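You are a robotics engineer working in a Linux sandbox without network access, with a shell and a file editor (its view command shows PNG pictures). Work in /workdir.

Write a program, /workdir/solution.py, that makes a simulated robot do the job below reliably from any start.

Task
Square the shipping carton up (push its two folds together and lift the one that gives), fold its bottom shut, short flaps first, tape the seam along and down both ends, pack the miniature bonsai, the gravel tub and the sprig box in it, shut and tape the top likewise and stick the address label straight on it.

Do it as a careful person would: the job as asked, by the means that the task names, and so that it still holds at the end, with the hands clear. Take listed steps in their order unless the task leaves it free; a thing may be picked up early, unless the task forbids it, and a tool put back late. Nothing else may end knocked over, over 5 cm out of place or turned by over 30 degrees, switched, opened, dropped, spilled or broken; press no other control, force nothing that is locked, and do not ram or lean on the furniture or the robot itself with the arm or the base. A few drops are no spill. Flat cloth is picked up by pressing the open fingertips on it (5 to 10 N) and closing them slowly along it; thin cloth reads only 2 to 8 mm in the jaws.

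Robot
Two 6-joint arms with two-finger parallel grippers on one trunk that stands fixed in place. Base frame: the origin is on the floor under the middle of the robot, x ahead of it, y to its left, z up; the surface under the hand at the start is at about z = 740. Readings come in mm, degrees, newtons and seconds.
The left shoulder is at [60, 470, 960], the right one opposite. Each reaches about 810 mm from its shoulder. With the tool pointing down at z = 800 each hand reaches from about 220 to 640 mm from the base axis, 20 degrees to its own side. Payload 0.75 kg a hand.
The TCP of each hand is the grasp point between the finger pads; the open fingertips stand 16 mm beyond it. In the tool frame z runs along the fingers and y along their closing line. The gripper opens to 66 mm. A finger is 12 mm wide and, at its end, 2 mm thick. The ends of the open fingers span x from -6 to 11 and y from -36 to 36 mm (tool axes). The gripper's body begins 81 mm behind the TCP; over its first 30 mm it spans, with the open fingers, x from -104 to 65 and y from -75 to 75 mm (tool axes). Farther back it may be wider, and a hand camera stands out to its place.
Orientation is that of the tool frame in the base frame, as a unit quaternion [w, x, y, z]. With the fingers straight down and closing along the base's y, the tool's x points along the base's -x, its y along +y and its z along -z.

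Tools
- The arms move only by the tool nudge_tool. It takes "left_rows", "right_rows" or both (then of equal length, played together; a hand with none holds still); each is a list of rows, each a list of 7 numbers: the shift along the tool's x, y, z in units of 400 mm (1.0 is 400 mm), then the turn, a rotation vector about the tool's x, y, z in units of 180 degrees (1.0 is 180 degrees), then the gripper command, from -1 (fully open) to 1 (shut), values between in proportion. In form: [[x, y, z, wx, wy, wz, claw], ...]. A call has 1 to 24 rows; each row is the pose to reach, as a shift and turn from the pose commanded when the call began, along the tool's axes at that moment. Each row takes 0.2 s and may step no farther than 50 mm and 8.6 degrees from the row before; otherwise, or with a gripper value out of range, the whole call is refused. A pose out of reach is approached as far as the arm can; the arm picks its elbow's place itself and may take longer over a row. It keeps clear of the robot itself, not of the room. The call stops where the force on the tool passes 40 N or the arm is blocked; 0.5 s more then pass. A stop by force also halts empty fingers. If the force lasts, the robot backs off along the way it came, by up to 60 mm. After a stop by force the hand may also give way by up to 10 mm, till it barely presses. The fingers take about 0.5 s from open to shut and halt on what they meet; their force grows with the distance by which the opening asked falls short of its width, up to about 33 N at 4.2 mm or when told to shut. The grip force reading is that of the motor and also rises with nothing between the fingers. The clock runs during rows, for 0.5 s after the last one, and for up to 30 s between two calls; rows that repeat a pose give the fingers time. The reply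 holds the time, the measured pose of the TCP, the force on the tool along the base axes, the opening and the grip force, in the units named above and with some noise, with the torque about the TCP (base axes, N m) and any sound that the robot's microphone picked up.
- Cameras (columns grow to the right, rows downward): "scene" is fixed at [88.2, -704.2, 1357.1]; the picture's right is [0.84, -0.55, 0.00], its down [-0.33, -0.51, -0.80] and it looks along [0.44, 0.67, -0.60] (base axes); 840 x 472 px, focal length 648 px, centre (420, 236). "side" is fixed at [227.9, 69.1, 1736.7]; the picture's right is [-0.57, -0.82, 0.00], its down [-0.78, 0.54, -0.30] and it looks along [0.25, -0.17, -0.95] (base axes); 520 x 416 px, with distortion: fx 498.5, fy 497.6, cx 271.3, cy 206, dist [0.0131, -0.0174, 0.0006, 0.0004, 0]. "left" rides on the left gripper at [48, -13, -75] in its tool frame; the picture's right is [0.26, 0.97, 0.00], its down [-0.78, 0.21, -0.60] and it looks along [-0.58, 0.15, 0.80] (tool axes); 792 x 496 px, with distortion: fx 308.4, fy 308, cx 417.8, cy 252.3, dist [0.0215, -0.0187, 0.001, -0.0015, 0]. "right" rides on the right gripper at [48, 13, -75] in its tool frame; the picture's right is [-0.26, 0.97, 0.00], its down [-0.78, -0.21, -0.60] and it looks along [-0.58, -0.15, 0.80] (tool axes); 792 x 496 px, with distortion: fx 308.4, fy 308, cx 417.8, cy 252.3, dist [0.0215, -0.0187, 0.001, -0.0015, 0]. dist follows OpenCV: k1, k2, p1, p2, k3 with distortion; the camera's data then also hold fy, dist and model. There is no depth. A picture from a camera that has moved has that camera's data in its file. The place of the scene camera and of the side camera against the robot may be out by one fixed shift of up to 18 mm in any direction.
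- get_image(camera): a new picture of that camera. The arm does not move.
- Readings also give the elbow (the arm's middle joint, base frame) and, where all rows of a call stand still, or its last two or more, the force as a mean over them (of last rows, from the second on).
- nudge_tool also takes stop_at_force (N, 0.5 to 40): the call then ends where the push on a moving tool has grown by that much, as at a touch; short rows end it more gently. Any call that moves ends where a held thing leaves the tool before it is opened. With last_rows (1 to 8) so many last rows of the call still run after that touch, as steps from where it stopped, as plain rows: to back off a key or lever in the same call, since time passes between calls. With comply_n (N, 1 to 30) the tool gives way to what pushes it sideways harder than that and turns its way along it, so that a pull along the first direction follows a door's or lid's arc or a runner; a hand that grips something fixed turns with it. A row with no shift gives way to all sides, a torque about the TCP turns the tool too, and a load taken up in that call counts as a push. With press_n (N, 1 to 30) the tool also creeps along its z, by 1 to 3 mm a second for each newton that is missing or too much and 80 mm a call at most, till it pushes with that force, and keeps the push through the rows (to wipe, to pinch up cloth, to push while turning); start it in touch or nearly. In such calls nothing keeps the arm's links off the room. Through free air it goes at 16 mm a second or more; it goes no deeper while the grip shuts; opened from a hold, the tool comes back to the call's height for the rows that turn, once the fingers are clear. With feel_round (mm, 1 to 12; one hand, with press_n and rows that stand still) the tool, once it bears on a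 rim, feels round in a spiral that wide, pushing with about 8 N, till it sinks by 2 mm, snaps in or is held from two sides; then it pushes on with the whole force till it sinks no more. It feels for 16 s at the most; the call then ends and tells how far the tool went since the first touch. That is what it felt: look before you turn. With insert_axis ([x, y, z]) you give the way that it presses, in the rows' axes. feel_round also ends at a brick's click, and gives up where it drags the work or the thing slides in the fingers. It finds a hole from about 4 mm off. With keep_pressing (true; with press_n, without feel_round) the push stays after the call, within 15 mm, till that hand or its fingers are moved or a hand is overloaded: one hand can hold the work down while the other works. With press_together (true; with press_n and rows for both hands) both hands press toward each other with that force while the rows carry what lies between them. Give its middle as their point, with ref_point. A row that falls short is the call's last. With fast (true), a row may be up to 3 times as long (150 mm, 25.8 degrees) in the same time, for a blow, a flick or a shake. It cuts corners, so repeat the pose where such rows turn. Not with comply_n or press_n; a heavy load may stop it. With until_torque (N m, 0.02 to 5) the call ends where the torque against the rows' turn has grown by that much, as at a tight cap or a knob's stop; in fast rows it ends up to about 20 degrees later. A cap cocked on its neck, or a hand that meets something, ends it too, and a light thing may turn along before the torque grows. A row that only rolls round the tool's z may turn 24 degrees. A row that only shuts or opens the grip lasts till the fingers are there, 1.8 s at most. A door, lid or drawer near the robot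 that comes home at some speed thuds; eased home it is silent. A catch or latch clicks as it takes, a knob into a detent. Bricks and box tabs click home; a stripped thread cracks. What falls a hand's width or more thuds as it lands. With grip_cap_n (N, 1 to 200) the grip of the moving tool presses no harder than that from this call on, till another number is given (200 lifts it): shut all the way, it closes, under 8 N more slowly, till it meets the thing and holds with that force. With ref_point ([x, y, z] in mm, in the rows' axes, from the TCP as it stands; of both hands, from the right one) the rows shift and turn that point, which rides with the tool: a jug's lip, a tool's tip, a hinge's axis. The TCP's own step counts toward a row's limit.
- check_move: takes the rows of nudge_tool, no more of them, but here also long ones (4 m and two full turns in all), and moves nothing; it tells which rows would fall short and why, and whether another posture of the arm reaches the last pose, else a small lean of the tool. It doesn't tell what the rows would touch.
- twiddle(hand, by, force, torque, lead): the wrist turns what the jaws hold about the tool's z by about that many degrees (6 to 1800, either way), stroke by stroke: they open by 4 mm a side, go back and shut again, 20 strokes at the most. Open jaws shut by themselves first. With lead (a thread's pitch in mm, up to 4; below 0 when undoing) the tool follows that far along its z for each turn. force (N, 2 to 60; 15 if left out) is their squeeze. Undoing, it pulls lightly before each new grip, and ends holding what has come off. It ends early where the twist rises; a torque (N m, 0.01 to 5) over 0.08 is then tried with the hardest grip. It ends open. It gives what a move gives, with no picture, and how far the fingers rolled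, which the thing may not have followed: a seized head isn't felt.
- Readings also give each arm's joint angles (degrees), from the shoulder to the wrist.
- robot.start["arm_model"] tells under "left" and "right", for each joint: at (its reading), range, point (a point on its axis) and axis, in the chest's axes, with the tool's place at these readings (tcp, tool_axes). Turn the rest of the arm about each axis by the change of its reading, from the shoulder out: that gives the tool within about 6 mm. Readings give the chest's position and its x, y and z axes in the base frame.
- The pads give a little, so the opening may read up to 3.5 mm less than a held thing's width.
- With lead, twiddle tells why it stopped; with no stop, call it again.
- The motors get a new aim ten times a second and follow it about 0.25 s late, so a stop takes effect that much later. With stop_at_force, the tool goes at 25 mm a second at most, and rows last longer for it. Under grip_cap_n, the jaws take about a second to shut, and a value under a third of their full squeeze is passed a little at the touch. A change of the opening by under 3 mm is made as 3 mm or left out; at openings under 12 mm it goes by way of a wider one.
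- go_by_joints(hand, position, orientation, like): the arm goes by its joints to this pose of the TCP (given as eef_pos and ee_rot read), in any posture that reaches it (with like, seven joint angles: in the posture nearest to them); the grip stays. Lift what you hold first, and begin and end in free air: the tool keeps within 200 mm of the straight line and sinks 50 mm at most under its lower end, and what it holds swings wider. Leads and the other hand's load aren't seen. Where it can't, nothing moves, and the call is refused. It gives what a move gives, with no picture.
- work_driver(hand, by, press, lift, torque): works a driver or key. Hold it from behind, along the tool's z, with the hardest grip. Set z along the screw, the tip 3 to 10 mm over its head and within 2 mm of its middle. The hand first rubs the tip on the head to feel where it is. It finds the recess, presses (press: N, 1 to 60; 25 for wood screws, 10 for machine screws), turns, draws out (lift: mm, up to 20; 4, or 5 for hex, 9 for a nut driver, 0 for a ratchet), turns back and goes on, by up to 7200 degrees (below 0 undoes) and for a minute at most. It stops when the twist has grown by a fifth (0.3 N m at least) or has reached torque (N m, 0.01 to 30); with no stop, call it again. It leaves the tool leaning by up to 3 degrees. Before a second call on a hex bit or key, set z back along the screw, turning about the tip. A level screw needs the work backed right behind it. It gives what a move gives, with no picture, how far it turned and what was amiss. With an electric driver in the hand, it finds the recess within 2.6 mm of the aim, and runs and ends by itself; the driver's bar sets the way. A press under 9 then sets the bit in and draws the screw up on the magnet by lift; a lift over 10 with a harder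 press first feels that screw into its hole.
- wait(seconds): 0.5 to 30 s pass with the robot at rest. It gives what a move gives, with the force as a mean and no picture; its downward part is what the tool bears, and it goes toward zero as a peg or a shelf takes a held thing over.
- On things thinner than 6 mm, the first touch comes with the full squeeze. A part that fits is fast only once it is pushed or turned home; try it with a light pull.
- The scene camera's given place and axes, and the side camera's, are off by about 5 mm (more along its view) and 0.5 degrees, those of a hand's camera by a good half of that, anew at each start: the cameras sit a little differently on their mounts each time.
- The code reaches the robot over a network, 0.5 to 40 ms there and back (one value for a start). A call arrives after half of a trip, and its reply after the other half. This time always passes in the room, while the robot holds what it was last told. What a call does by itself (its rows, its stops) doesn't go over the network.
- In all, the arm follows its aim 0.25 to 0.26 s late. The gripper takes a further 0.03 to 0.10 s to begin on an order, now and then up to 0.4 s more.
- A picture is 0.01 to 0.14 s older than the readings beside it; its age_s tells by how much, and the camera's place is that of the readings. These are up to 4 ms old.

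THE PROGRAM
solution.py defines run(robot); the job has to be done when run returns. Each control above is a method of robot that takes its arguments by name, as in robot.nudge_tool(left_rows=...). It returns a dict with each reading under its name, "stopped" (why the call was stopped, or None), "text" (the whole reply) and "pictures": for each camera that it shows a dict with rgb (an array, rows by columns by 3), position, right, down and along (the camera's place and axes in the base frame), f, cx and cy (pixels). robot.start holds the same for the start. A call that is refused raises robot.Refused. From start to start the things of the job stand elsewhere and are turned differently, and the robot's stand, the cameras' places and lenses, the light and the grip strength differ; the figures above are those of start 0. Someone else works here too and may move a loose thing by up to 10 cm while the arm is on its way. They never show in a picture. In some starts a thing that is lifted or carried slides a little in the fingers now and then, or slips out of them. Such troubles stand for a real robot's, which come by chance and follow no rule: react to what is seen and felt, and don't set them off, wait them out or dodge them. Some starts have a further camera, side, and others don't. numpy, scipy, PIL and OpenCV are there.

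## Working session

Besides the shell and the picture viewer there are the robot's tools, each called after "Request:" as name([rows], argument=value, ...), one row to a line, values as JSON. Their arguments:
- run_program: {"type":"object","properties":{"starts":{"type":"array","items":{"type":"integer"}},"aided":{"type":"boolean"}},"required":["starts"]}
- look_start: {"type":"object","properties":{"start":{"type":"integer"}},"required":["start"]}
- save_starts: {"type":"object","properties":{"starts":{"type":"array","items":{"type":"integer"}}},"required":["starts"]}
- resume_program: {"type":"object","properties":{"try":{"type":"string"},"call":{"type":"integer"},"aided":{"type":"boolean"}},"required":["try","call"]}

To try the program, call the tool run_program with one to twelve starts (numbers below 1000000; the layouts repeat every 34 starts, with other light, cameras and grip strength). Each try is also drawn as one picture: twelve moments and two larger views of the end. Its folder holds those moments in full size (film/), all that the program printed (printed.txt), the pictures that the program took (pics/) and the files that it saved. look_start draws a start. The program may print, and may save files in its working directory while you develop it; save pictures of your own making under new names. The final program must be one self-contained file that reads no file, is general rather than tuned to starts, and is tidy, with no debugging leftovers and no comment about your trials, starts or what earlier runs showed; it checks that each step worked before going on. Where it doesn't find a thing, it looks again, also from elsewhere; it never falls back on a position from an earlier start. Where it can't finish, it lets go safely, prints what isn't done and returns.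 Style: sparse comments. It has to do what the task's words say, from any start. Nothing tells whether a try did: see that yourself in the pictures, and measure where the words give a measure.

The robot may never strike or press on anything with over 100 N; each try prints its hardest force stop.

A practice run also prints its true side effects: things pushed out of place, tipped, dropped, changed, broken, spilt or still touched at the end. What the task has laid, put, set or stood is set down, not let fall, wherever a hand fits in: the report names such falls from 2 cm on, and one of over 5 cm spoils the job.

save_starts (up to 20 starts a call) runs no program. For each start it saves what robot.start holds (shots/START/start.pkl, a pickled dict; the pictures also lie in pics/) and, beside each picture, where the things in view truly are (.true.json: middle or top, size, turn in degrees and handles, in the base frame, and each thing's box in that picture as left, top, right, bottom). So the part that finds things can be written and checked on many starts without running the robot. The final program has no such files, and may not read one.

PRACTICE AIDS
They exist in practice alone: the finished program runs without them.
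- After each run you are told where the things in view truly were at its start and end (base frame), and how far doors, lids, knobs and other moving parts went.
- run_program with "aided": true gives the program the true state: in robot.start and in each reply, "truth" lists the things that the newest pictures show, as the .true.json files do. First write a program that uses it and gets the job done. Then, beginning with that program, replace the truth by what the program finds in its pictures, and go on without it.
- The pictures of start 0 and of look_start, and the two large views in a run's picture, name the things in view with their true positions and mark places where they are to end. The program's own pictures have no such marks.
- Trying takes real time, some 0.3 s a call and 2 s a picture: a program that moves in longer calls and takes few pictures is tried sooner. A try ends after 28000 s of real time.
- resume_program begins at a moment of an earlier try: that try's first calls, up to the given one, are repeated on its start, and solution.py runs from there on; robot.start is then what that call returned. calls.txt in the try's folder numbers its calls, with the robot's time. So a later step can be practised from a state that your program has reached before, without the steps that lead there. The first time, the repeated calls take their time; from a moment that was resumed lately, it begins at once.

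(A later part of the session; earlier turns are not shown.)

```bash
cd /workdir && cat src/a_kin.py src/b_rig.py
```

```text
"""Builds, packs, tapes and labels a shipping carton with two arms. Millimetres, degrees and newtons throughout."""
from copy import copy
from itertools import product, takewhile

import cv2
import numpy as np
from scipy.spatial.transform import Rotation

HANDS=('left','right')
SIDE={'left':-1,'right':1}
OTHER={'left':'right','right':'left'}
TABLE=740.
UP=np.array([0,0,1.])
Q_LOW=np.array([-175,-104,2,-175,-105,-175.])
Q_HIGH=np.array([175,70,155,175,126,175.])
STIFFNESS=np.array([72,160,136,100,60,20.])
FLANGE_TO_TOOL=np.array([[0,0,1.],[0,1,0],[-1,0,0]])
WRIST=199.6
TIP=16.
norm=np.linalg.norm

class Trouble(Exception):
    """A step did not go as planned."""

#: Geometry and kinematics
def sin(deg): return np.sin(np.radians(deg))
def cos(deg): return np.cos(np.radians(deg))
def rx(deg): c,s=cos(deg),sin(deg); return np.array([[1,0,0],[0,c,-s],[0,s,c]])
def ry(deg): c,s=cos(deg),sin(deg); return np.array([[c,0,s],[0,1,0],[-s,0,c]])
def rz(deg): c,s=cos(deg),sin(deg); return np.array([[c,-s,0],[s,c,0],[0,0,1]])
def spin(vector): return Rotation.from_rotvec(vector,degrees=True).as_matrix()
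def spin_of(R): return Rotation.from_matrix(R).as_rotvec(degrees=True)
def wrap(deg,period=360): return (deg+period/2)%period-period/2
def unit(v): return np.asarray(v,float)/norm(v,axis=-1,keepdims=True)
def level(head): return np.array([cos(head),sin(head),0.])
def bearing(v): return np.degrees(np.arctan2(v[1],v[0]))
def cross(a,b): return a[...,[1,2,0]]*b[...,[2,0,1]]-a[...,[2,0,1]]*b[...,[1,2,0]]
def frame(z,y):
    z=unit(z); y=unit(y-z*(y@z))
    return np.stack([cross(y,z),y,z],1)
def orient(head,down,roll=0.):
    """Tool orientation; at roll 0 the fingers close level and the camera is underneath."""
    return rz(head)@ry(down)@FLANGE_TO_TOOL@rz(roll)
def by_tip(point,R): return point-R[:,2]*TIP,R
def shoulder(hand): return np.array([60,-470.*SIDE[hand],960])
def chain(hand,q):
    """TCP, tool axes, and a point on and the direction of each joint axis."""
    s=SIDE[hand]; base=shoulder(hand); waist=rz(s*q[0]); upper=waist@ry(q[1]); fore=upper@ry(q[2]-90)
    elbow=base+upper@[60,0,300]; wrist=elbow+fore[:,0]*300; flange=fore@rx(s*q[3])@ry(q[4])
    axes=np.array([s*UP,upper[:,1],upper[:,1],s*fore[:,0],flange[:,1],s*flange[:,0]])
    return wrist+flange[:,0]*WRIST,flange@rx(s*q[5])@FLANGE_TO_TOOL,np.array([base,base,elbow,wrist,wrist,wrist]),axes
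def fk(hand,q): return chain(hand,q)[:2]
def mounted(hand,error,p,R): M=spin(error[3:]); return shoulder(hand)+M@(p-shoulder(hand))+error[:3],M@R
def chains(hand,Q):
    """Elbows, wrists, TCPs and tool axes of many postures at once."""
    s=SIDE[hand]
    def about(axis,deg): return Rotation.from_rotvec(deg[:,None]*np.eye(3)[axis],degrees=True).as_matrix()
    upper=about(2,s*Q[:,0])@about(1,Q[:,1]); fore=upper@about(1,Q[:,2]-90)
    elbow=shoulder(hand)+upper@[60,0,300]; wrist=elbow+fore[...,0]*300
    flange=fore@about(0,s*Q[:,3])@about(1,Q[:,4])@about(0,s*Q[:,5])
    return elbow,wrist,wrist+flange[...,0]*WRIST,flange@FLANGE_TO_TOOL
def ik(hand,p,R,near=None):
    s=SIDE[hand]; wrist=p-R[:,2]*WRIST-shoulder(hand); r=np.hypot(*wrist[:2]); span=norm(wrist); upper=np.hypot(60,300)
    if not 60<span<upper+299: return None
    lean=np.arctan2(r,wrist[2])-np.arccos((upper**2+span**2-300**2)/(2*upper*span))
    pitch=np.degrees(np.arctan2(upper*np.cos(lean)-wrist[2],r-upper*np.sin(lean)))
    q2=np.degrees(lean-np.arctan2(60,300)); M=(rz(bearing(wrist))@ry(pitch)).T@R@FLANGE_TO_TOOL.T
    hand_angles=np.degrees([s*np.arctan2(M[1,0],-M[2,0]),np.arccos(np.clip(M[0,0],-1,1)),s*np.arctan2(M[0,1],M[0,2])])
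    q=np.array([s*bearing(wrist),q2,pitch-q2+90,*hand_angles])
    if near is None: return q
    options=np.array([q,flipped(q)]); options[:,3::2]=near[3::2]+wrap(options[:,3::2]-near[3::2])
    return options[np.abs(options-near).sum(1).argmin()]
def flipped(q): return np.array([*q[:3],wrap(q[3]+180),-q[4],wrap(q[5]+180)])
def jacobian(hand,q):
    p,_,points,axes=chain(hand,q)
    return np.vstack([cross(axes,p-points).T/1000,axes.T])
def slack(hand,q):
    """How far each joint sags under the arm's weight, and how far friction makes it trail."""
    p,_,points,axes=chain(hand,q); base,elbow,wrist=points[1:4]; load=np.zeros(6)
    for mass,centre,n in((.8,base+.68*(elbow-base),2),(.75,elbow+.6*(wrist-elbow),3),(.95,(wrist+p)/2,6)):
        load[:n]+=(cross(centre-points[:n],-UP*mass*.00981)*axes[:n]).sum(1)
    return load*[0,.135,.15,.3,.15,0],np.array([.21,.2+.05*abs(load[1]),.42,.1,.1,.22])
def hand_balls(hand,gap):
    """Spheres (x, y, z, radius) that cover the gripper, in tool axes."""
    fingers=[(0,s*(gap/2+y),z,r) for s in(-1,1) for y,z,r in((1,12,6),(4,0,11),(8,-18,17),(12,-40,24),(12,-62,26))]
    rail=[(x,y,-85,18) for x in(-17,17) for y in(-60,-30,0,30,60)]
    body=[(-5,0,-115,42),(0,0,-160,42),(0,0,-200,45),(-90,0,-113,35),(-55,0,-110,25),(50,13*SIDE[hand],-85,25)]
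    return np.array(fingers+rail+body,float)
def arm_balls(hand,Q,gap,load=()):
    elbow,wrist,p,R=chains(hand,np.atleast_2d(Q)); balls=np.vstack([hand_balls(hand,gap),*load]); t=np.linspace(0,.85,5)[:,None]
    centres=[p[:,None]+balls[:,:3]@R.transpose(0,2,1),elbow[:,None]+(wrist-elbow)[:,None]*t,shoulder(hand)+(elbow-shoulder(hand))[:,None]*t[2:]]
    return np.concatenate(centres,1),np.r_[balls[:,3],[40]*5,[50]*3]
def spare(hand,Q):
    """Least room to the joint limits, the wrist's singularity, full stretch and the robot's trunk."""
    Q=np.atleast_2d(Q); centres,radii=arm_balls(hand,Q,66); stretch=norm(chains(hand,Q)[1]-shoulder(hand),axis=1).max()
    trunk=(np.maximum(centres[...,0]-174,centres[...,2]-846)-radii).min()+6
    lean=np.abs(Q[:,4:5])*np.c_[cos(Q[:,3]),sin(Q[:,3])]; bend=norm(np.linspace(lean,np.vstack([lean[1:],lean[-1]]),6),axis=-1)
    return min((Q-Q_LOW).min(),(Q_HIGH-Q).min(),bend.min()-10,(592-stretch)*.7,trunk)
def postures(hand,path):
    """The better of the two wrist branches along a path of poses: its spare room and joint angles."""
    Q=[ik(hand,p,R) for p,R,*_ in path]
    if any(q is None for q in Q): return -99,None
    Q=np.unwrap(Q,period=360,axis=0); other=(Q-Q[0])*[1,1,1,1,-1,1]+flipped(Q[0])
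    return max(((spare(hand,x),x) for x in(Q,other)),key=lambda option:min(option[0],20)+3*(option[1][0,4]>0))
def block(origin,head,*spans):
    """An obstacle made of boxes, each given by its least and greatest corner."""
    low,high=np.array(spans,float).transpose(1,0,2)
    return np.array(origin,float),rz(head),(low+high)/2,(high-low)/2
def block_gap(thing,points):
    origin,R,centres,halves=thing; beyond=np.abs(((points-origin)@R)[...,None,:]-centres)-halves
    return (norm(np.maximum(beyond,0),axis=-1)+np.minimum(beyond.max(-1),0)).min(-1)

#: Moving the soft arms
class Arm:
    """One arm: what it was told, what it should reach, and the errors of its joints, its camera and its stand."""
    def __init__(self,hand,reading):
        self.hand=hand; self.error=np.zeros(18); self.gap=66.; self.load=(); self.held=None
        self.update(reading); self.forget(); camera=reading['pictures'][hand]; p,R=self.read
        self.lens=(R.T@(np.array(camera['position'])-p),R.T@camera_axes(camera))
    def update(self,reading):
        w,x,y,z=reading[self.hand+'_ee_rot']
        self.read=(np.array(reading[self.hand+'_eef_pos'],float),Rotation.from_quat([x,y,z,w]).as_matrix())
        self.angles=self.refined(np.delete(reading[self.hand+'_joint angles'],2),*self.read)
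        self.opening=reading[self.hand+'_opening']
    def refined(self,q,p,R):
        """Joint readings sharpened by the finer reading of the tool's pose."""
        rough,axes=fk(self.hand,q); J=jacobian(self.hand,q); J[:3]*=5
        error=np.r_[(p-rough)/200,np.radians(spin_of(R@axes.T))]
        return q+np.degrees(np.linalg.solve(J.T@J+.01*np.eye(6),J.T@error))
    def forget(self):
        self.told=self.read; self.lost=True; self.goal=None; self.bias=np.zeros(6); self.way=np.zeros(6); self.exert()
    def exert(self,force=(0,0,0),torque=(0,0,0)): self.wrench=np.r_[force,torque].astype(float)
    @property
    def q(self): return self.angles+self.error[:6]
    @property
    def pose(self): return mounted(self.hand,self.error[12:],*fk(self.hand,self.q))
    @property
    def aim(self): return self.goal or self.pose
    @property
    def miss(self): return self.pose[0]-self.aim[0]
    def give(self,direction):
        """Millimetres that the tool yields for each newton along a direction."""
        lever=direction@jacobian(self.hand,self.q)[:3]
        return 1000*(lever*lever/STIFFNESS).sum()
    def solved(self,p,R,near): return ik(self.hand,*mounted(self.hand,-self.error[12:],p,R),near)
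    def reaches(self,pose):
        q=self.solved(*pose[:2],self.q)
        return q is not None and abs(q[4])>=8 and (q>Q_LOW).all() and (q<Q_HIGH).all()
    def line(self,p,R=None,gap=None,step=40.):
        p0,R0=self.aim; turn=np.zeros(3) if R is None else spin_of(R0.T@R)
        n=int(max(1,np.ceil(norm(p-p0)/step),np.ceil(norm(turn)/7)))
        return [(p0+(p-p0)*k/n,R0@spin(turn*k/n),gap) for k in range(1,n+1)]
    def commands(self,path):
        """Poses to ask for so that the tool truly follows the path and exerts its wrench."""
        q=moved=self.q; out=[]
        for p,R,*gap in path:
            q=self.solved(p,R,q)
            if q is None or abs(q[4])<6 or (q<Q_LOW-6).any() or (q>Q_HIGH+6).any(): raise Trouble(f'the {self.hand} hand cannot reach {np.round(p)}')
            sag,friction=slack(self.hand,q); going=np.abs(q-moved)>.06
            self.way=np.where(going,np.sign(q-moved),self.way*.7); moved=np.where(going,q,moved)
            strain=np.degrees(jacobian(self.hand,q).T@self.wrench/STIFFNESS)
            asked=np.clip(q-self.error[:6]-sag+friction*self.way+self.bias+strain,Q_LOW+.3,Q_HIGH-.3)
            out.append((*fk(self.hand,asked),gap[0] if gap else None))
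        self.goal=tuple(path[-1][:2])
        return out

class Rig:
    """Both arms, the cameras and the things that the arms must keep clear of."""
    def __init__(self,robot):
        self.robot=robot; self.arms={hand:Arm(hand,robot.start) for hand in HANDS}
        self.things={}; self.places={}; self.carton=self.gun=None; self.edge=self.ground=None; self.heard=''; self.scene_error=np.zeros(6); self.tints={}
    def __getitem__(self,hand): return self.arms[hand]
    def call(self,control,**arguments):
        try: reply=getattr(self.robot,control)(**arguments)
        except self.robot.Refused as refusal: raise Trouble(f'{control} was refused: {refusal}')
        for arm in self.arms.values(): arm.update(reply)
        self.heard+=' '+(reply.get('heard') or '')
        return reply
    def wait(self,seconds): self.call('wait',seconds=seconds)
    def play(self,paths,**options):
        """Runs a path of (position, orientation, finger gap) for one hand or both together."""
        n=max(map(len,paths.values())); asked={h:self[h].commands(path+path[-1:]*(n-len(path))) for h,path in paths.items()}
        rows={h:[] for h in paths}; last={h:self[h].told for h in paths}
        for k in range(n):
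            steps={h:(asked[h][k][0]-last[h][0],spin_of(last[h][1].T@asked[h][k][1])) for h in paths}
            m=int(max(max(norm(shift)/49,norm(turn)/8.4) for shift,turn in steps.values()))+1
            for h,(shift,turn) in steps.items():
                rows[h]+=[(last[h][0]+shift*j/m,last[h][1]@spin(turn*j/m),asked[h][k][2]) for j in range(1,m+1)]; last[h]=asked[h][k]
        n=len(rows[h])
        for batch in np.array_split(np.arange(n),(n+23)//24):
            arguments={}
            for h in paths:
                arm=self[h]; p0,R0=arm.told; arguments[h+'_rows']=[]
                for p,R,gap in(rows[h][k] for k in batch):
                    arm.gap=arm.gap if gap is None else gap
                    row=(*((p-p0)@R0/400),*(spin_of(R0.T@R)/180),np.clip(1-arm.gap/33,-1,1))
                    arguments[h+'_rows'].append([float(value) for value in row])
                arm.told=(p,R)
            reply=self.call('nudge_tool',**arguments,**options)
            why=reply['stopped'] or next((line for line in reply['text'].split('\n') if 'out of reach' in line),None)
            if why:
                for h in HANDS:
                    if h in paths or h in why: self[h].forget()
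                raise Trouble(why)
    def move(self,hand,p,R=None,gap=None,step=40.): self.play({hand:self[hand].line(p,R,gap,step)})
    def shift(self,hand,by,gap=None,step=40.): self.move(hand,self[hand].aim[0]+by,None,gap,step)
    def move_both(self,poses,step=40.): self.play({h:self[h].line(*pose,step=step) for h,pose in poses.items()})
    def withdraw(self,step=25.,**shifts):
        """Takes the push off hands and shifts them, each as far as it can go."""
        for hand in shifts: self[hand].exert()
        self.play({h:list(takewhile(self[h].reaches,self[h].line(self[h].aim[0]+by,step=step))) or[self[h].aim] for h,by in shifts.items()})
    def grip(self,hands,gap,rows=4,**options): self.play({h:[(*self[h].aim,gap)]*rows for h in hands},**options)
    def settle(self,*hands,tolerance=1.,tries=4,most=1.5):
        """Trims the joints' aim until the tools stand where they should."""
        for _ in range(tries):
            off=[self[h] for h in hands if norm(self[h].miss)>tolerance]
            if not off: break
            for arm in off: arm.bias=np.clip(arm.bias+.85*(arm.solved(*arm.aim,arm.q)-arm.q),-most,most)
            self.play({arm.hand:[arm.aim] for arm in off})
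    def hop(self,hand,q):
        """Goes by the joints, which also makes the commanded pose known again."""
        arm=self[hand]; asked=np.clip(q-arm.error[:6]-slack(hand,q)[0],Q_LOW+.3,Q_HIGH-.3); p,R=fk(hand,asked); x,y,z,w=Rotation.from_matrix(R).as_quat().tolist()
        self.call('go_by_joints',hand=hand,position=p.tolist(),orientation=[w,x,y,z],like=np.insert(asked,2,0).tolist())
        arm.told=(p,R); arm.goal=mounted(hand,arm.error[12:],*fk(hand,q)); arm.lost=False
    def clearance(self,hand,Q,gap=None,skip=(),alone=False):
        """Distance from the arm to the table, the trunk, the known things and the other arm, for each posture."""
        arm,other=self[hand],self[OTHER[hand]]; centres,radii=arm_balls(hand,Q,arm.gap if gap is None else gap,arm.load)
        gaps=[block_gap(thing,centres) for name,thing in self.things.items() if name not in skip]
        gaps.append(np.maximum(centres[...,0]-174,centres[...,2]-846)+8+30*alone)
        gaps.append(np.maximum(norm(centres[...,:2]-shoulder(hand)[:2],axis=-1)-70,centres[...,2]-1020)+999*(np.arange(len(radii))>=len(radii)-8))
        if 'table' not in skip: gaps.append(centres[...,2]-TABLE)
        if not alone:
            (others,),sizes=arm_balls(other.hand,other.q,other.gap,other.load)
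            squares=(centres**2).sum(-1)[...,None]-2*centres@others.T+(others**2).sum(-1)
            gaps.append((np.sqrt(np.maximum(squares,0))-sizes).min(-1)-10)
        return (np.min(gaps,0)-radii).min(1)
    def rate(self,hand,path,gap=0,skip=('carton','table'),enough=15):
        """How comfortably a hand can follow a path; below zero it cannot."""
        room,Q=postures(hand,path)
        return room if Q is None else min(room,self.clearance(hand,Q,gap,skip,True).min(),enough)
    def route(self,hand,start,end,gap,room=25.):
        """A way through joint space, found with two random trees."""
        ends=self.clearance(hand,np.array([start,end]),gap)-3; rng=np.random.default_rng(1)
        def span(a,b): return norm((a-b)*[8,8,6,3,4,1.5],axis=-1)
        def free(a,b):
            Q=np.linspace(a,b,int(span(a,b)/22)+2); needed=np.minimum(ends[0]+.1*span(Q,start),ends[1]+.1*span(Q,end))
            return (self.clearance(hand,Q,gap)>=np.minimum(room,needed)).all()
        if free(start,end): return [start,end]
        low=[-60,-80,22,-170,min(16,start[4],end[4]),-170]; trees=([[start]],[[end]])
        for k in range(1500):
            scatter=rng.normal(size=6)*[8,12,12,20,15,20]*rng.uniform(.3,1.5+k/200)
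            q=np.clip(start+(end-start)*rng.choice([0,1,rng.random()])+scatter,low,Q_HIGH-8); joined=[]
            for tree in trees:
                branch=min(tree,key=lambda way:span(way[-1],q))
                if free(branch[-1],q): tree.append(branch+[q]); joined.append(branch)
            if len(joined)==2: break
        else: raise Trouble(f'there is no free way for the {hand} hand')
        way=joined[0]+[q]+joined[1][::-1]
        for _ in range(25):
            i,j=sorted(rng.choice(len(way)-1,2,replace=False)); a,b=(way[n]+(way[n+1]-way[n])*rng.random() for n in(i,j))
            if free(a,b): way=way[:i+1]+[a,b]+way[j+1:]
        return way
    def travel(self,hand,pose,gap=None,then=()):
        """Goes round all known things to a pose, in the posture that suits the path which follows."""
        arm=self[hand]; room,Q=postures(hand,[pose,*then]); gap=None if arm.held else gap
        if room<-4: raise Trouble(f'the {hand} hand cannot reach {np.round(pose[0])}')
        if arm.lost: self.hop(hand,arm.q)
        way=self.route(hand,arm.q,Q[0],max(arm.gap,gap or 0)); Q=np.vstack([np.linspace(a,b,30) for a,b in zip(way,way[1:])])
        p,R=chains(hand,Q)[2:]; turns=np.degrees(Rotation.from_matrix(R[:-1].transpose(0,2,1)@R[1:]).magnitude())
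        cost=np.r_[0,np.cumsum(np.max([norm(np.diff(p,axis=0),axis=1)/40,turns/7.2,np.abs(np.diff(Q,axis=0)).max(1)/11],0)+1e-9)]
        marks=np.linspace(0,cost[-1],int(cost[-1])+2)[1:]; rows=[]; side=np.sign(arm.q[4]); arm.bias=np.zeros(6); arm.exert()
        for q in np.stack([np.interp(marks,cost,joint) for joint in Q.T],1):
            if q[4]*side>=9: rows.append((*fk(hand,q),gap)); continue
            if rows: self.play({hand:rows})
            self.hop(hand,q); rows=[]; side=np.sign(q[4])*(abs(q[4])>=9)
        self.play({hand:rows or [(*pose[:2],gap)]})
    def look(self,*cameras): return [View(self,name,self.robot.get_image(camera=name)['pictures'][name]) for name in cameras]
```

```bash
cd /workdir && cat src/c_see.py
```

```text
#: Seeing
def camera_axes(picture):
    u,_,v=np.linalg.svd(np.array([picture['right'],picture['down'],picture['along']],float).T)
    return u@v
def ramp(x,low,high): return np.clip((x-low)/(high-low),0,1)
def colour_is(kind,colours):
    """How well balanced colours (log red/green, log green/blue, log brightness) suit a kind of surface."""
    a,b,light=np.moveaxis(colours,-1,0)
    if kind=='table': return ramp(-a,.12,.22)*ramp(-np.abs(b),-.3,-.2)
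    if kind=='solid': return 1-colour_is('table',colours)
    if kind=='card': return ramp(a+b,.16,.3)*ramp(a,-.02,.06)*ramp(b-.4*a,-.1,0)
    if kind=='red': return ramp(a,.4,.6)*ramp(-np.abs(b),-.45,-.33)
    if kind=='green': return ramp(-a,.15,.3)*ramp(b,.22,.4)
    if kind=='purple': return ramp(a,0,.12)*ramp(-b,.12,.28)
    if kind=='white': return ramp(-np.hypot(a,b),-.24,-.14)*ramp(light,-.1,.15)
    return ramp(-np.hypot(a,b),-.26,-.16)*ramp(-light,.35,.6)

class View:
    """A picture with balanced colours, the true place of its camera and the arms as they stood."""
    def __init__(self,rig,name,picture):
        self.name=name; self.screens=(); self.given=(np.array(picture['position'],float),camera_axes(picture))
        self.focal=np.array([picture['f'],picture.get('fy',picture['f'])]); self.centre=np.array([picture['cx'],picture['cy']])-.5
        self.dist=np.array(picture.get('dist',[0]*5),float); self.rgb=cv2.GaussianBlur(picture['rgb'].astype(np.float32),(0,0),.7)
        balls=[arm_balls(arm.hand,arm.q,arm.opening) for arm in rig.arms.values()]
        self.balls=np.vstack([np.c_[centres[0],radii] for centres,radii in balls])
        if name=='scene': self.place(rig.scene_error)
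        else:
            arm=rig[name]; self.lens=arm.lens; R=self.given[1]@arm.lens[1].T
            self.angles=arm.refined(arm.angles,self.given[0]-R@arm.lens[0],R); self.place(arm.error)
        self.balls=self.balls[norm(self.balls[:,:3]-self.p,axis=1)>self.balls[:,3]+12]
        self.balance(rig.tints)
    def balance(self,tints):
        """Takes out the camera's colour cast and exposure by the look of the table."""
        logs=np.log(self.rgb+8); self.colours=np.dstack([logs[...,0]-logs[...,1],logs[...,1]-logs[...,2],logs.mean(2)])
        points=patch(320,700,-500,440,TABLE,12)[None]; uv=self.pixels(points); colours=self.sample(self.colours,uv)
        teal=self.shows(points)&(colours[...,0]<-.18)&(np.abs(colours[...,1])<.25)&(colours[...,2]>4)
        unclipped=colours[teal&(self.sample(self.rgb,uv).max(2)<235)]; count,tint=tints.get(self.name,(40,np.zeros(2)))
        if len(unclipped)>max(count,.6*teal.sum()): tint=np.median(unclipped[:,:2],0)-[-.36,.03]; tints[self.name]=(len(unclipped),tint)
        self.colours-=np.float32([*tint,np.median(colours[teal][:,2]) if teal.sum()>30 else 5])
    def place(self,error):
        if self.name=='scene': self.p,self.R=self.given[0]+error[:3],spin(error[3:])@self.given[1]
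        else:
            p,R=mounted(self.name,error[12:],*fk(self.name,self.angles+error[:6])); self.p,self.R=p+R@(self.lens[0]+error[6:9]),R@spin(error[9:12])@self.lens[1]
    def pixels(self,points):
        local=(points-self.p)@self.R; x,y=np.moveaxis(np.clip(local[...,:2]/np.maximum(local[...,2:],1),-4,4),-1,0)
        k=self.dist; r2=np.minimum(x*x+y*y,3.2); radial=1+r2*(k[0]+r2*(k[1]+r2*k[4]))
        bent=[x*radial+2*k[2]*x*y+k[3]*(r2+2*x*x),y*radial+k[2]*(r2+2*y*y)+2*k[3]*x*y]
        return np.stack(bent,-1)*self.focal+self.centre
    def shows(self,points):
        """Whether points lie within the picture and not behind an arm or a screen."""
        uv=self.pixels(points); rays=points-self.p; depth=norm(rays,axis=-1,keepdims=True); to_balls=self.balls[:,:3]-self.p; along=rays@to_balls.T/depth
        hidden=((to_balls**2).sum(1)-along**2<self.balls[:,3]**2)&(along>0)&(along<depth+self.balls[:,3])
        shown=(rays@self.R[:,2]>15)&(uv>3).all(-1)&(uv<np.array(self.rgb.shape[1::-1])-4).all(-1)&~hidden.any(-1)
        for planes in self.screens: shown[shown]=entry(self.p,rays[shown],planes)>.97
        return shown
    def over_table(self,points):
        """Whether points surely have the table as their background."""
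        rays=points-self.p; x,y,_=(self.p+rays*(TABLE-self.p[2])/np.minimum(rays[:,2:],-1e-6)).T
        return (x>330)&(x<900)&(y>-650)&(y<390)
    def past(self,carton):
        """This view, for things that the carton may hide."""
        view=copy(self); view.screens=[faces(board) for _,board in carton.parts()] if carton else()
        return view
    def sample(self,image,uv): return cv2.remap(image,uv.astype(np.float32),None,cv2.INTER_LINEAR,borderMode=cv2.BORDER_REPLICATE)
    def votes(self,kind,points):
        """+1 where a grid of points shows that kind of surface, -1 where it shows another, 0 where it is hidden."""
        colours=self.sample(self.colours,self.pixels(points)); known=self.shows(points)*(1 if kind=='dark' else 1-colour_is('dark',colours))
        return (2*colour_is(kind,colours)-1)*known,known

def slab(corner,a,b,c): ring=corner+np.array([a*0,a,a+b,b]); return np.array([ring,ring+c])
def brick(low,high): low=np.array(low,float); return slab(low,*np.diag(high-low))
def drum(x,y,z0,z1,r0,r1=None,n=20):
    angles=np.arange(n)*360/n
    return np.array([np.c_[x+r*cos(angles),y+r*sin(angles),np.full(n,z)] for z,r in((z0,r0),(z1,r1 or r0))])
def bar(x0,x1,y,z,half_width,half_height,radius):
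    angles=np.arange(15,360,30); ring=np.c_[cos(angles),sin(angles)]; ring=np.sign(ring)*(np.array([half_width,half_height])-radius)+radius*ring+(y,z)
    return np.array([np.c_[np.full(12,x),ring] for x in(x0,x1)])
def placed(parts,p,R): return [(kind,prism@R.T+p) for kind,prism in parts]
def faces(prism):
    """Outward normals and offsets of a prism's sides and two caps."""
    ring=prism[0]; cap=cross(ring[1]-ring[0],ring[2]-ring[1]); points=np.vstack([ring,prism[:,0]])
    normals=unit(np.vstack([cross(np.roll(ring,-1,0)-ring,prism[1]-ring),cap,cap]))
    normals*=np.sign(((points-prism.mean((0,1)))*normals).sum(1))[:,None]
    return normals,(normals*points).sum(1)
def entry(eye,rays,planes):
    """Where along each ray a convex body begins; infinite if the ray misses it."""
    slope=rays@planes[0].T+1e-9; t=(planes[1]-planes[0]@eye)/slope
    near,far=np.where(slope<0,t,0).max(1),np.where(slope>0,t,np.inf).min(1)
    return np.where(near<far,near,np.inf)
def corners(parts): return np.vstack([prism.reshape(-1,3) for _,prism in parts])
def outline(view,parts,step):
    """Points on the visible outline of the parts, as weights on their corners, with outward directions and kinds."""
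    points=corners(parts); planes=[faces(prism) for _,prism in parts]; rows=[]; first=0
    for number,(kind,prism) in enumerate(parts):
        n=prism.shape[1]; front=planes[number][0]@view.p>planes[number][1]
        for i in range(n if kind else 0):
            j=(i+1)%n
            for a,b,face in((i,j,n),(n+i,n+j,n+1),(j,n+j,j)):
                if front[i]!=front[face]:
                    count=int(norm(points[first+a]-points[first+b])/step+.5); rows+=[(first+a,first+b,(k+.5)/count,number) for k in range(count)]
        first+=2*n
    a,b,t,owner=np.array(rows).reshape(-1,4).T; a,b,owner=a.astype(int),b.astype(int),owner.astype(int); index=np.arange(len(t))
    weights=np.zeros((len(t),len(points))); weights[index,a]=1-t; weights[index,b]=t
    on=weights@points; rays=on-view.p; along=unit(points[b]-points[a]); out=unit(cross(along,rays))
    out*=np.sign(((on-np.array([prism.mean((0,1)) for _,prism in parts])[owner])*out).sum(1))[:,None]
    margin=out*norm(rays,axis=1,keepdims=True)*4/view.focal[0]; kinds=np.array([kind for kind,_ in parts])[owner]; keep=view.shows(on)&view.shows(on+margin)
    probes=np.vstack([rays+margin*t for t in(.12,.5,1)])
    for (kind,_),body in zip(parts,planes):
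        keep&=entry(view.p,probes,body).reshape(3,-1).min(0)>np.where((kinds==kind)|(kinds=='solid'),9,1)
    uv=view.pixels(on); normal=unit((view.pixels(on+along)-uv)[:,::-1]*[1,-1]+1e-9)
    normal*=np.sign(((view.pixels(on+out)-uv)*normal).sum(1))[:,None]
    return weights[keep],uv[keep],normal[keep],kinds[keep]
def edges(view,parts,reach,step):
    """Where the picture shows the parts' outline, searched up to reach pixels to either side."""
    weights,uv,normal,kinds=outline(view,parts,step)
    if not len(uv): return weights,uv,normal,0
    offsets=np.arange(-reach-4,reach+4.1,.5); line=uv[:,None]+normal[:,None]*offsets[:,None]; colours=view.sample(view.colours,line); rgb=view.sample(view.rgb,line)
    inside=np.zeros(line.shape[:2]); dark=colour_is('dark',colours)*np.isin(kinds,('card','solid'))[:,None]
    for kind in set(kinds): inside[kinds==kind]=colour_is(kind,colours[kinds==kind])
    inside*=1-dark; outside=(1-inside)*(1-dark); slope=norm(rgb[:,9:-7]-rgb[:,7:-9],axis=2)
    gate=np.maximum(inside[:,3:-13],inside[:,:-16])*np.minimum(outside[:,13:-3],outside[:,16:])
    peak=np.pad((slope[:,1:-1]>=slope[:,:-2])&(slope[:,1:-1]>=slope[:,2:]),((0,0),(1,1)))
    score=peak*(gate>.4)*(slope>4)*np.sqrt(slope)*gate/(1+(offsets[8:-8]/reach)**2); k=score.argmax(1); found=score.max(1)>0
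    before,at,after=(slope[np.arange(len(k)),np.clip(k+i,0,slope.shape[1]-1)] for i in(-1,0,1))
    shift=offsets[8:-8][k]+.25*(before-after)/np.minimum(before-2*at+after,-1e-6)
    vague=(dark.max(1)>.5)|(inside[:,-6:].mean(1)>.5)&~view.over_table(weights@corners(parts))
    return weights[found],(uv+normal*shift[:,None])[found],normal[found],(found|~vague).sum()
def solve(errors,x,guess,spread,scale,groups=None):
    """Robust least squares near a guess. Each group of errors may share a small shift of its picture."""
    J=np.stack([(errors(x+step)-errors(x-step))*5 for step in np.eye(len(x))*.1],1); e=errors(x); prior=1/np.asarray(spread,float)**2; start=x-guess
    if groups is not None: J=np.c_[J,groups]; prior=np.r_[prior,[1.5]*groups.shape[1]]; start=np.r_[start,np.zeros(groups.shape[1])]
    step=np.zeros(len(prior))
    for width in scale*np.array([3,2,1.4,1,1,1]):
        weight=.25/(1+((e+J@step)/width)**2)**2; H=J.T@(J*weight[:,None])+np.diag(prior)
        step=-np.linalg.solve(H,J.T@(weight*e)+prior*start)
    return x+step[:len(x)],e+J@step,np.sqrt(np.diag(np.linalg.inv(H)))[:len(x)]
def fit(views,shape,guess,spread,reaches=(24,12,6,4),step=7.):
    """Fits the numbers of a shape to its outline. Returns them, the share of outline confirmed, and their uncertainty."""
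    x=guess=np.array(guess,float)
    for reach in reaches:
        seen=[edges(view,shape(x),reach,step) for view in views]; total=sum(s[3] for s in seen)
        if sum(len(s[1]) for s in seen)<10: return guess,0.,np.array(spread,float)
        def errors(x):
            points=corners(shape(x))
            return np.concatenate([((view.pixels(weights@points)-uv)*normal).sum(1) for view,(weights,uv,normal,_) in zip(views,seen)])
        groups=np.vstack([np.kron(np.eye(len(views))[k],s[2]) for k,s in enumerate(seen)])
        x,left,doubt=solve(errors,x,guess,spread,max(1.5,reach/3),groups)
    close=np.concatenate([np.maximum(2,1.8*view.focal[0]/norm(s[0]@corners(shape(x))-view.p,axis=1)) for view,s in zip(views,seen)])
    return x,(np.abs(left)<close).sum()/total,doubt
def search(views,marks,low,high,heads,cell=5.,taken=()):
    """Best place and heading on the table for marks (kind, points on the thing), with the share of votes for it."""
    size=int(max(np.hypot(*points[:,:2].T).max() for _,points in marks)/cell)+1
    X,Y=np.meshgrid(*(np.arange(a-size*cell,b+(size+1)*cell,cell) for a,b in zip(low,high))); layers=[]
    for kind,points in marks:
        heights=np.round(points[:,2]/6)*6
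        for z in set(heights):
            votes,known=np.sum([view.votes(kind,np.dstack([X,Y,X*0+TABLE+z])) for view in views],0)
            layers.append(((votes/(known+.5)).astype(np.float32),points[heights==z]))
    best=(-np.inf,None); barred=sum(block_gap(thing,np.dstack([X,Y,X*0+TABLE+9])[size:-size,size:-size])<10 for thing in taken)
    for head in heads:
        score=-1e4*barred
        for votes,points in layers:
            kernel=np.zeros((2*size+1,)*2,np.float32); i,j=(np.round(points@rz(head).T/cell).astype(int)+size).T[:2]; np.add.at(kernel,(j,i),1)
            score=score+cv2.matchTemplate(votes,kernel,cv2.TM_CCORR)
        j,i=np.unravel_index(score.argmax(),score.shape); share=score[j,i]/sum(len(points) for _,points in marks)
        if share>best[0]: best=(share,np.array([low[0]+i*cell,low[1]+j*cell,head]))
    return best[::-1]
def patch(x0,x1,y0,y1,z,step=10):
    return np.array([(x,y,z) for x in np.linspace(x0,x1,int((x1-x0)/step)+1) for y in np.linspace(y0,y1,int((y1-y0)/step)+1)],float)

class Carton:
    """The carton's state. u runs along the seam, v across it and z along the tube; the flaps at +z are the ones worked on."""
    BOARD,FLAP,TOP=3.5,76.3,57.2
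    def __init__(self,x,y,head,shear=90.,lying=False,closed_below=False):
        self.x,self.y,self.head,self.shear,self.lying,self.closed_below=x,y,head,shear,lying,closed_below
        self.left=self.right=self.front=self.back=0.
    def but(self,**changes): other=copy(self); vars(other).update(changes); return other
    def toward(self,goal,t): return self.but(**{key:getattr(self,key)*(1-t)+getattr(goal,key)*t for key in('x','y','head','shear')})
    @property
    def d(self): return level(self.head)
    @property
    def v(self): return level(self.head+90)
    @property
    def mid(self): return np.array([self.x,self.y,TABLE+(self.TOP if self.closed_below else 131.5)])
    def at(self,u,v,z):
        """A point from the standing carton's middle, or from the table under the lying carton's lower wall."""
        return np.array([self.x,self.y,TABLE if self.lying else self.mid[2]])+self.d*u+self.v*v+UP*z
    def wall(self,name):
        """Middle, outward and lengthwise direction, length and hinge height of a wall of the standing carton."""
        slant=level(self.head+self.shear); sign=-1 if name in('left','front') else 1
        if name in('left','right'): middle,out,along,length,hinge=self.d*110,level(self.head+self.shear-90),slant,150,51.8
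        else: middle,out,along,length,hinge=slant*75,self.v,self.d,220,55.7
        return self.mid+sign*(middle+out*self.BOARD/2),sign*out,along,length,hinge
    def flap(self,name,angle,radius,off=0.,along=0.):
        middle,out,way,_,hinge=self.wall(name)
        return middle+UP*hinge+radius*(UP*cos(angle)-out*sin(angle))+off*(out*cos(angle)+UP*sin(angle))+way*along
    def parts(self):
        boards=[]
        for name in('left','right','front','back'):
            middle,out,along,length,hinge=self.wall(name); width=length-(7 if length<200 else 5)
            boards.append(slab(middle-along*length/2-out*self.BOARD/2-UP*hinge,along*length,UP*2*hinge,out*self.BOARD))
            for up,angle in((UP,getattr(self,name)),(-UP,90*self.closed_below)):
                way,thick=up*cos(angle)-out*sin(angle),(out*cos(angle)+up*sin(angle))*self.BOARD
                boards.append(slab(middle+up*hinge-along*width/2-thick/2,along*width,way*self.FLAP,thick))
        boards=np.array(boards)
        if self.lying: boards=(boards-self.mid)@spin(self.d*90).T+self.at(75*cos(self.shear),0,self.BOARD+75*sin(self.shear))
        return [('card',board) for board in boards]
    def block(self):
        points=corners(self.parts()); local=(points-points.mean(0))@rz(self.head)
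        return block(points.mean(0),self.head,(local.min(0),local.max(0)))
    def marks(self):
        t=np.array(list(product((.08,.36,.64,.92),repeat=2))); boards=[board.mean(0) for _,board in self.but(x=0,y=0,head=0).parts()]
        return [('card',np.vstack([b[0]+t[:,:1]*(b[1]-b[0])+t[:,1:]*(b[3]-b[0]) for b in boards])-UP*TABLE)]
    def fitted(self,views,reaches=(24,12,6,4),**spreads):
        keys={'x':25,'y':25,'head':8,**spreads}
        def state(x): return self.but(**dict(zip(keys,x)))
        x,share,doubt=fit(views,lambda x:state(x).parts(),[getattr(self,key) for key in keys],list(keys.values()),reaches)
        return state(x),share,dict(zip(keys,doubt))
```

```bash
cd /workdir && cat src/d_find.py src/e_plan.py
```

```text
#: Finding things
def calibrate(rig,views,carton,reaches=(70,40,20,10,5,4)):
    """Learns the joints' offsets and the cameras' errors from many views of the flat carton."""
    share={'scene':slice(3,9),'left':slice(9,27),'right':slice(27,45)}; guess=np.r_[carton.x,carton.y,carton.head,np.zeros(42)]
    spread=[40,40,10,12,12,12,.5,.5,.5,*[.7,.25,.25,3,2,3,2.5,2.5,2,.25,.25,.25,3,3,1.5,.2,.2,.01]*2]
    x=np.r_[guess[:3],rig.scene_error,rig['left'].error,rig['right'].error]
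    def state(x):
        for view in views: view.place(x[share[view.name]])
        return carton.but(x=x[0],y=x[1],head=x[2])
    for reach in reaches:
        parts=state(x).parts(); seen=[edges(view,parts,reach,9.) for view in views]
        def errors(x):
            points=corners(state(x).parts())
            return np.concatenate([((view.pixels(weights@points)-uv)*normal).sum(1) for view,(weights,uv,normal,_) in zip(views,seen)])
        x,left,doubt=solve(errors,x,guess,spread,max(1.2,reach/3))
    rig.scene_error=x[share['scene']]
    for hand,arm in rig.arms.items(): arm.error=x[share[hand]]; arm.goal=None
    return state(x),(np.abs(left)<1.5).sum()/sum(s[3] for s in seen)
def disc(x,y,z,r): return np.array([p for p in patch(x-r,x+r,y-r,y+r,z,7) if np.hypot(p[0]-x,p[1]-y)<=r])

class Thing:
    """How a thing looks: its parts, coloured marks to search for, the headings to try and its bounds."""
    def __init__(self,parts,marks,heads,*bounds): self.parts,self.marks,self.heads,self.bounds=parts,marks,heads,bounds

THINGS={
 'leaflet':Thing([('white',slab(np.array([-211,-96,0.]),*np.array([[422,0,0],[0,145.5,265],[0,2,0]])))],
    [('white',np.array([(x,145*t-96,265*t) for x in range(-200,201,20) for t in(.02,.3,.6,.95)])),('table',patch(-200,200,-112,-112,0,20))],range(-130,-49,5),((-212,-97,0),(212,97,90)),((-212,-49,0),(212,97,180)),((-212,0,0),(212,97,267))),
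 'tape gun':Thing([('red',bar(-152.5,-23.6,-16.8,29,10.7,15,5)),('card',drum(37.2,10.1,4.5,53.5,54.1,n=36)),('red',drum(37.2,10.1,53.5,55.2,36,n=36))],
    [('red',patch(-148,-28,-24,-10,42,7)),('red',disc(36,10,54,28))],range(-40,61,4),((-154,-30,0),(0,-5,45)),((-20,-25,0),(93,42,56)),((2,-50,0),(70,65,56)),((70,-63,0),(156,0,58))),
 'label':Thing([('white',brick((-38.3,-58,75.4),(38.3,58,75.9))),('',brick((-60,-33,0),(60,85,74)))],
    [('white',patch(-35,35,-54,54,75)),('solid',patch(-50,50,-25,75,36,20)),('dark',np.vstack([patch(x,x,-20,75,72,5) for x in(-50,50)]))],range(-140,-39,5),((-60,-33,0),(60,85,77)),((-39,-58,68),(39,0,77))),
 'sprig box':Thing([('purple',brick((-45,-25,0),(45,25,35)))],[('purple',patch(-42,42,-22,22,34,7)),('purple',patch(-42,42,-22,22,12,14))],range(-90,90,10),((-45,-25,0),(45,25,35))),
 'gravel tub':Thing([('green',drum(0,0,52,62,26))],[('green',disc(0,0,60,22)),('solid',disc(0,0,12,15))],[0],((-26,-26,0),(26,26,62))),
 'bonsai':Thing([('white',drum(0,0,26.3,28.3,27)),('red',drum(0,0,49,65.4,15.4,25.7)),('red',drum(0,0,65.4,81.8,25.7,15.4))],
    [('red',np.vstack([disc(0,0,z,15) for z in(54,72)])),('solid',disc(0,0,12,20))],[0],((-28,-28,0),(28,28,87)))}
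ITEMS=('sprig box','gravel tub','bonsai')
def spot(place,z=0.): return np.array([place[0],place[1],TABLE+z])
def note(rig,name,place):
    thing=THINGS[name]; head=place[2]*(len(thing.heads)>1); rig.places[name]=np.array([*place[:2],head]); rig.things[name]=block(spot(place),head,*thing.bounds)
def locate(rig,views,name,near=None):
    """Looks for a thing all over the table, or at and round a known place. Tells whether it was found."""
    views=[view.past(rig.carton) for view in views]; thing=THINGS[name]; low,high=((220,-680),(940,560)) if near is None else(near[:2]-130,near[:2]+130)
    def fitted(guess,spread): return fit(views,lambda x:placed(thing.parts,spot(x),rz(x[2])),guess,spread,(12,6,4),5.)
    taken=[rig.things[other] for other in('leaflet','tape gun','label') if other!=name and other in rig.things]
    guess,votes=search(views,thing.marks,low,high,thing.heads,8 if name=='leaflet' else 5,taken); place,share,doubt=fitted(guess,(10,10,8))
    found=votes>(0 if name=='sprig box' else.25) and share>.45 and doubt[:2].max()<2.5
    if near is not None:
        again,confirmed,doubt=fitted(near,(3,3,3))
        if confirmed>(share-.05 if found else.6) and doubt[:2].min()<1.5: place,found=again,True
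    if not found: DBG('not found',name,guess,votes*100,place,share*100,doubt,TRUE(name))
    if found: note(rig,name,place if near is None else[*place[:2],near[2]+wrap(place[2]-near[2],180)])
    return found
def vantages(rig,hand,target,distances,downs=(85,68,50)):
    """Postures, clear of everything, from which a hand's camera sees the target above its fingertips."""
    sight=frame(np.array([-.32,-.1*SIDE[hand],.95]),np.array([0,1.,0])); Q=[]
    for distance,down,head,roll in product(distances,downs,range(0,360,30),range(0,360,30)):
        R=orient(head,down,roll); q=ik(hand,target-R[:,2]*distance-R@sight.T@rig[hand].lens[0],R@sight.T)
        if q is not None and (q>Q_LOW+12).all() and (q<Q_HIGH-12).all() and q[4]>22 and q[2]>36: Q.append(q)
    return np.array(Q)[rig.clearance(hand,np.array(Q),66)>40] if Q else np.zeros((0,6))
def effort(Q,q): return norm((Q-q)*[2,2,1.5,1,1,.6],axis=-1)
def look_from(rig,hand,q): rig.travel(hand,fk(hand,q),66); return rig.look(hand)
def look_at(rig,hand,target,others=(),distances=(260,340)):
    """A hand camera's view of the target, from another side than the other views."""
    Q=vantages(rig,hand,target,distances)
    if not len(Q): return []
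    p,R=chains(hand,Q)[2:]; rays=unit(p+R@rig[hand].lens[0]-target); apart=np.min([np.full(len(Q),.7),*(norm(rays-unit(view.p-target),axis=1) for view in others)],0)
    return look_from(rig,hand,Q[(300*apart-effort(Q,rig[hand].q)+60*rays[:,2]).argmax()])
def rest(rig,hand): rig.travel(hand,(np.array([330,-420.*SIDE[hand],1030]),orient(0,80)))
def find(rig,name,hands=HANDS):
    """Looks for a thing where it was, then from other sides and over the rest of the table."""
    near=rig.places.get(name); views=[]
    for k,target in enumerate([near]*2*(near is not None)+[(330,220),(530,200),(400,400),(420,-50),(620,-150),(480,-480)]):
        hand='left' if target[1]>-60 and 'left' in hands else hands[-1]; views=views[-3:]+look_at(rig,hand,spot(target,30),views[-1:])
        if locate(rig,views+rig.look('scene'),name,near if k<2 else None): return rig.places[name]
    raise Trouble(f'the {name} was not found')
def expect(rig,carton): rig.carton=carton; rig.things['carton']=carton.block()
def track(rig,hands=HANDS,**spreads):
    """Fits the carton to new pictures. If doubt is left, the given hands look from elsewhere."""
    guess=rig.carton; views=rig.look('scene',*HANDS); hands=[hand for hand in hands if not rig[hand].held]
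    spreads={'shear':3,**({} if guess.lying else dict(left=6,right=6,front=6,back=6)),**spreads}
    for attempt in range(5):
        state,share,doubt=guess.fitted(views,**spreads)
        if share<.7:
            middle=np.array([guess.x,guess.y]); (x,y,head),_=search(views,guess.marks(),middle-130,middle+130,guess.head+np.arange(-40,41,5),8)
            state,share,doubt=max((state,share,doubt),guess.but(x=x,y=y,head=head).fitted(views,**spreads),key=lambda result:result[1])
        DBG('track',len(views),state,share*100,max(doubt['x'],doubt['y']),TRUE())
        if state.front+state.back>170: state=state.but(left=90,right=90,front=min(state.front,90),back=min(state.back,90))
        if share>.6: expect(rig,state)
        if share>.6 and max(doubt['x'],doubt['y'],2*doubt['head'])<(1.2 if hands and attempt<3 else 2): return state
        if not hands: break
        views=views+look_at(rig,hands[attempt%len(hands)],rig.things['carton'][0],views,(280,360))
    raise Trouble('the carton does not look as it should')
def front_edge(views):
    """The table's near edge as the coefficients of x over y."""
    X,Y=np.meshgrid(np.arange(170,420,4.),np.arange(-400,451,20.)); points=np.dstack([X,Y,X*0+TABLE]); votes=0
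    for view in views:
        colours=view.sample(view.colours,view.pixels(points)); votes=votes+view.shows(points)*(2*colour_is('table',colours)+colour_is('card',colours)-1)
    rise=cv2.filter2D(np.clip(votes,-1,1),-1,np.r_[-np.ones(8),0,np.ones(8)][None]); rows=rise.max(1)>10; x,y=X[0,rise.argmax(1)][rows],Y[rows,0]
    if len(x)<5: raise Trouble("the table's edge was not seen")
    lines=[(slope,np.median(x-slope*y)) for slope in np.arange(-.3,.3,.01)]
    return np.array(min(lines,key=lambda line:np.median(np.abs(np.polyval(line,y)-x))))
def safe_ground(views):
    """Points on the left half of the table that lie well within its edges."""
    X,Y=np.meshgrid(np.arange(180,640,10.),np.arange(-100,600,10.)); points=np.dstack([X,Y,X*0+TABLE])
    seen=cv2.morphologyEx(np.uint8(sum(view.votes('table',points)[0] for view in views)>0),cv2.MORPH_OPEN,np.ones((3,3)))
    border=max(cv2.findContours(seen,cv2.RETR_EXTERNAL,cv2.CHAIN_APPROX_SIMPLE)[0],key=cv2.contourArea)
    return points[(cv2.erode(cv2.fillConvexPoly(seen*0,cv2.convexHull(border),1),np.ones((9,9)))>0)&(X>255)&(X<560)&(Y<480)]
def survey(rig):
    """Calibrates the arms on the flat carton and finds everything else."""
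    views=rig.look('scene',*HANDS); flat=Carton(0,0,0,2,True)
    rig.things={'unseen':block(UP*TABLE,0,((590,-530,0),(850,170,270)),((250,-600,0),(750,600,90)))}
    for hand in HANDS: rest(rig,hand)
    views+=rig.look('scene'); (flat.x,flat.y,flat.head),votes=search(views,flat.marks(),(280,-340),(640,120),range(-130,-29,5),8)
    if votes<.3: raise Trouble('the flat carton was not found')
    views=views[-1:]
    for hand in HANDS:
        Q=np.vstack([vantages(rig,hand,flat.at(u,v,10),(250,340)) for u,v in((-30,-70),(-30,70),(75,0),(180,-70),(180,70))]); chosen=[Q[effort(Q,rig[hand].q).argmin()]]
        Q=Q[(np.abs(Q[:,3])<75)&(np.abs(Q[:,5]-chosen[0][5])<130)]
        for _ in range(7): chosen.append(Q[np.min([effort(Q,q) for q in chosen],0).argmax()])
        while chosen: views+=look_from(rig,hand,chosen.pop(effort(np.array(chosen),rig[hand].q).argmin()))
        rest(rig,hand)
    flat,share=calibrate(rig,views,flat); DBG('share',share*100,flat,TRUE())
    if share<.8: raise Trouble('the views of the flat carton do not agree')
    for hand,place in(('right',(480,-480)),('left',(330,200)),('left',(540,200)),('left',(380,380))): views+=look_at(rig,hand,spot(place),distances=(330,400))
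    for name in THINGS:
        if not locate(rig,views,name): find(rig,name)
    rig.edge=front_edge(views); rig.ground=safe_ground(views); expect(rig,flat); del rig.things['unseen']; DBG(rig.places,rig.edge*[100,1])

#: Choosing where and how to work
ENOUGH=10.
def easiest(rig,hand,path_of,styles,gap=0,skip=('carton','table'),enough=ENOUGH):
    """The rating of the first style whose path is comfortable, or else of the best one, and that style."""
    best=(-np.inf,None)
    for style in styles:
        best=max(best,(rig.rate(hand,path_of(style),gap,skip,enough),style),key=lambda option:option[0])
        if best[0]>=enough: break
    return best
class Move:
    """A hand's part in a step: its path for a state of the carton, the styles to choose from and its finger gap."""
    def __init__(self,hand,path,styles=((),),gap=0,skip=()): self.hand,self.path,self.styles,self.gap,self.skip=hand,path,styles,gap,skip
    def best(self,rig,carton): return easiest(rig,self.hand,lambda style:self.path(carton,style),self.styles,self.gap,('carton','table',*self.skip))
def room_for(rig,carton):
    points=np.vstack([carton.marks()[0][1]@rz(carton.head).T+spot((carton.x,carton.y)),corners(carton.parts())])
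    return min(block_gap(thing,points).min()-10 for name,thing in rig.things.items() if name!='carton')
def footing(rig,carton):
    """Room between the carton and other things, or between its base and the table's edge."""
    bounds=corners(carton.parts())
    return min(room_for(rig,carton),(bounds[:,0]-np.polyval(rig.edge,bounds[:,1])).min()+(85 if carton.lying else 3))
class Sweep:
    """The room that the carton itself needs while it changes its shape."""
    def __init__(self,*changes): self.changes=changes
    def best(self,rig,carton): return min(room_for(rig,carton.but(**change)) for change in self.changes),None
def station(rig,moves,like,xs,ys,heads,attainable=lambda carton:True):
    """The place for the carton, near the given one, from which the hands make their moves most comfortably."""
    def cost(carton): return np.hypot(carton.x-like.x,carton.y-like.y)/40+abs(carton.head-like.head)/8+5*(carton is not like)
    best=(-30,None); moves=list(moves)
    for carton in sorted([like,*(like.but(x=x,y=y,head=head) for x,y,head in product(xs,ys,heads))],key=cost):
        if ENOUGH-cost(carton)<=best[0]: break
        score=min(ENOUGH,footing(rig,carton))-cost(carton)
        for k,move in enumerate(moves):
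            if score<=best[0]: break
            score=min(score,move.best(rig,carton)[0]-cost(carton))
            if score<=best[0]: moves.insert(0,moves.pop(k))
        if score>best[0] and (carton is like or attainable(carton)): best=(score,carton)
    if best[1] is None: raise Trouble('there is no room for the carton')
    DBG('station',best[1],footing(rig,best[1]),[move.best(rig,best[1])[0] for move in moves])
    return best[1]
def apart(a,b): return np.hypot(a.x-b.x,a.y-b.y)+3*abs(a.head-b.head)
def go(rig,hand,path,gap):
    """Travels to the start of a path, after sending the other hand away if that is in the way."""
    Q=postures(hand,path)[1]
    if Q is not None and not rig[OTHER[hand]].held and rig.clearance(hand,Q[:1],gap,tuple(rig.things))<20: rest(rig,OTHER[hand])
    rig.travel(hand,path[0],gap,path[1:])
def approach(rig,*moves,**spreads):
    """Brings the hands to the start of their moves and looks again. Returns the carton and each move's style."""
    for _ in range(4):
        before=rig.carton; styles=[move.best(rig,before)[1] for move in moves]
        for move,style in zip(moves,styles): go(rig,move.hand,move.path(before,style),move.gap)
        rig.settle(*(move.hand for move in moves),tolerance=2.5,tries=1)
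        try: track(rig,(),**spreads)
        except Trouble: track(rig,[move.hand for move in moves],**spreads); continue
        if apart(before,rig.carton)<30: return rig.carton,*styles
    raise Trouble('the carton does not stay in one place')
def above(pose,height): return pose[0]+UP*height,*pose[1:]
```

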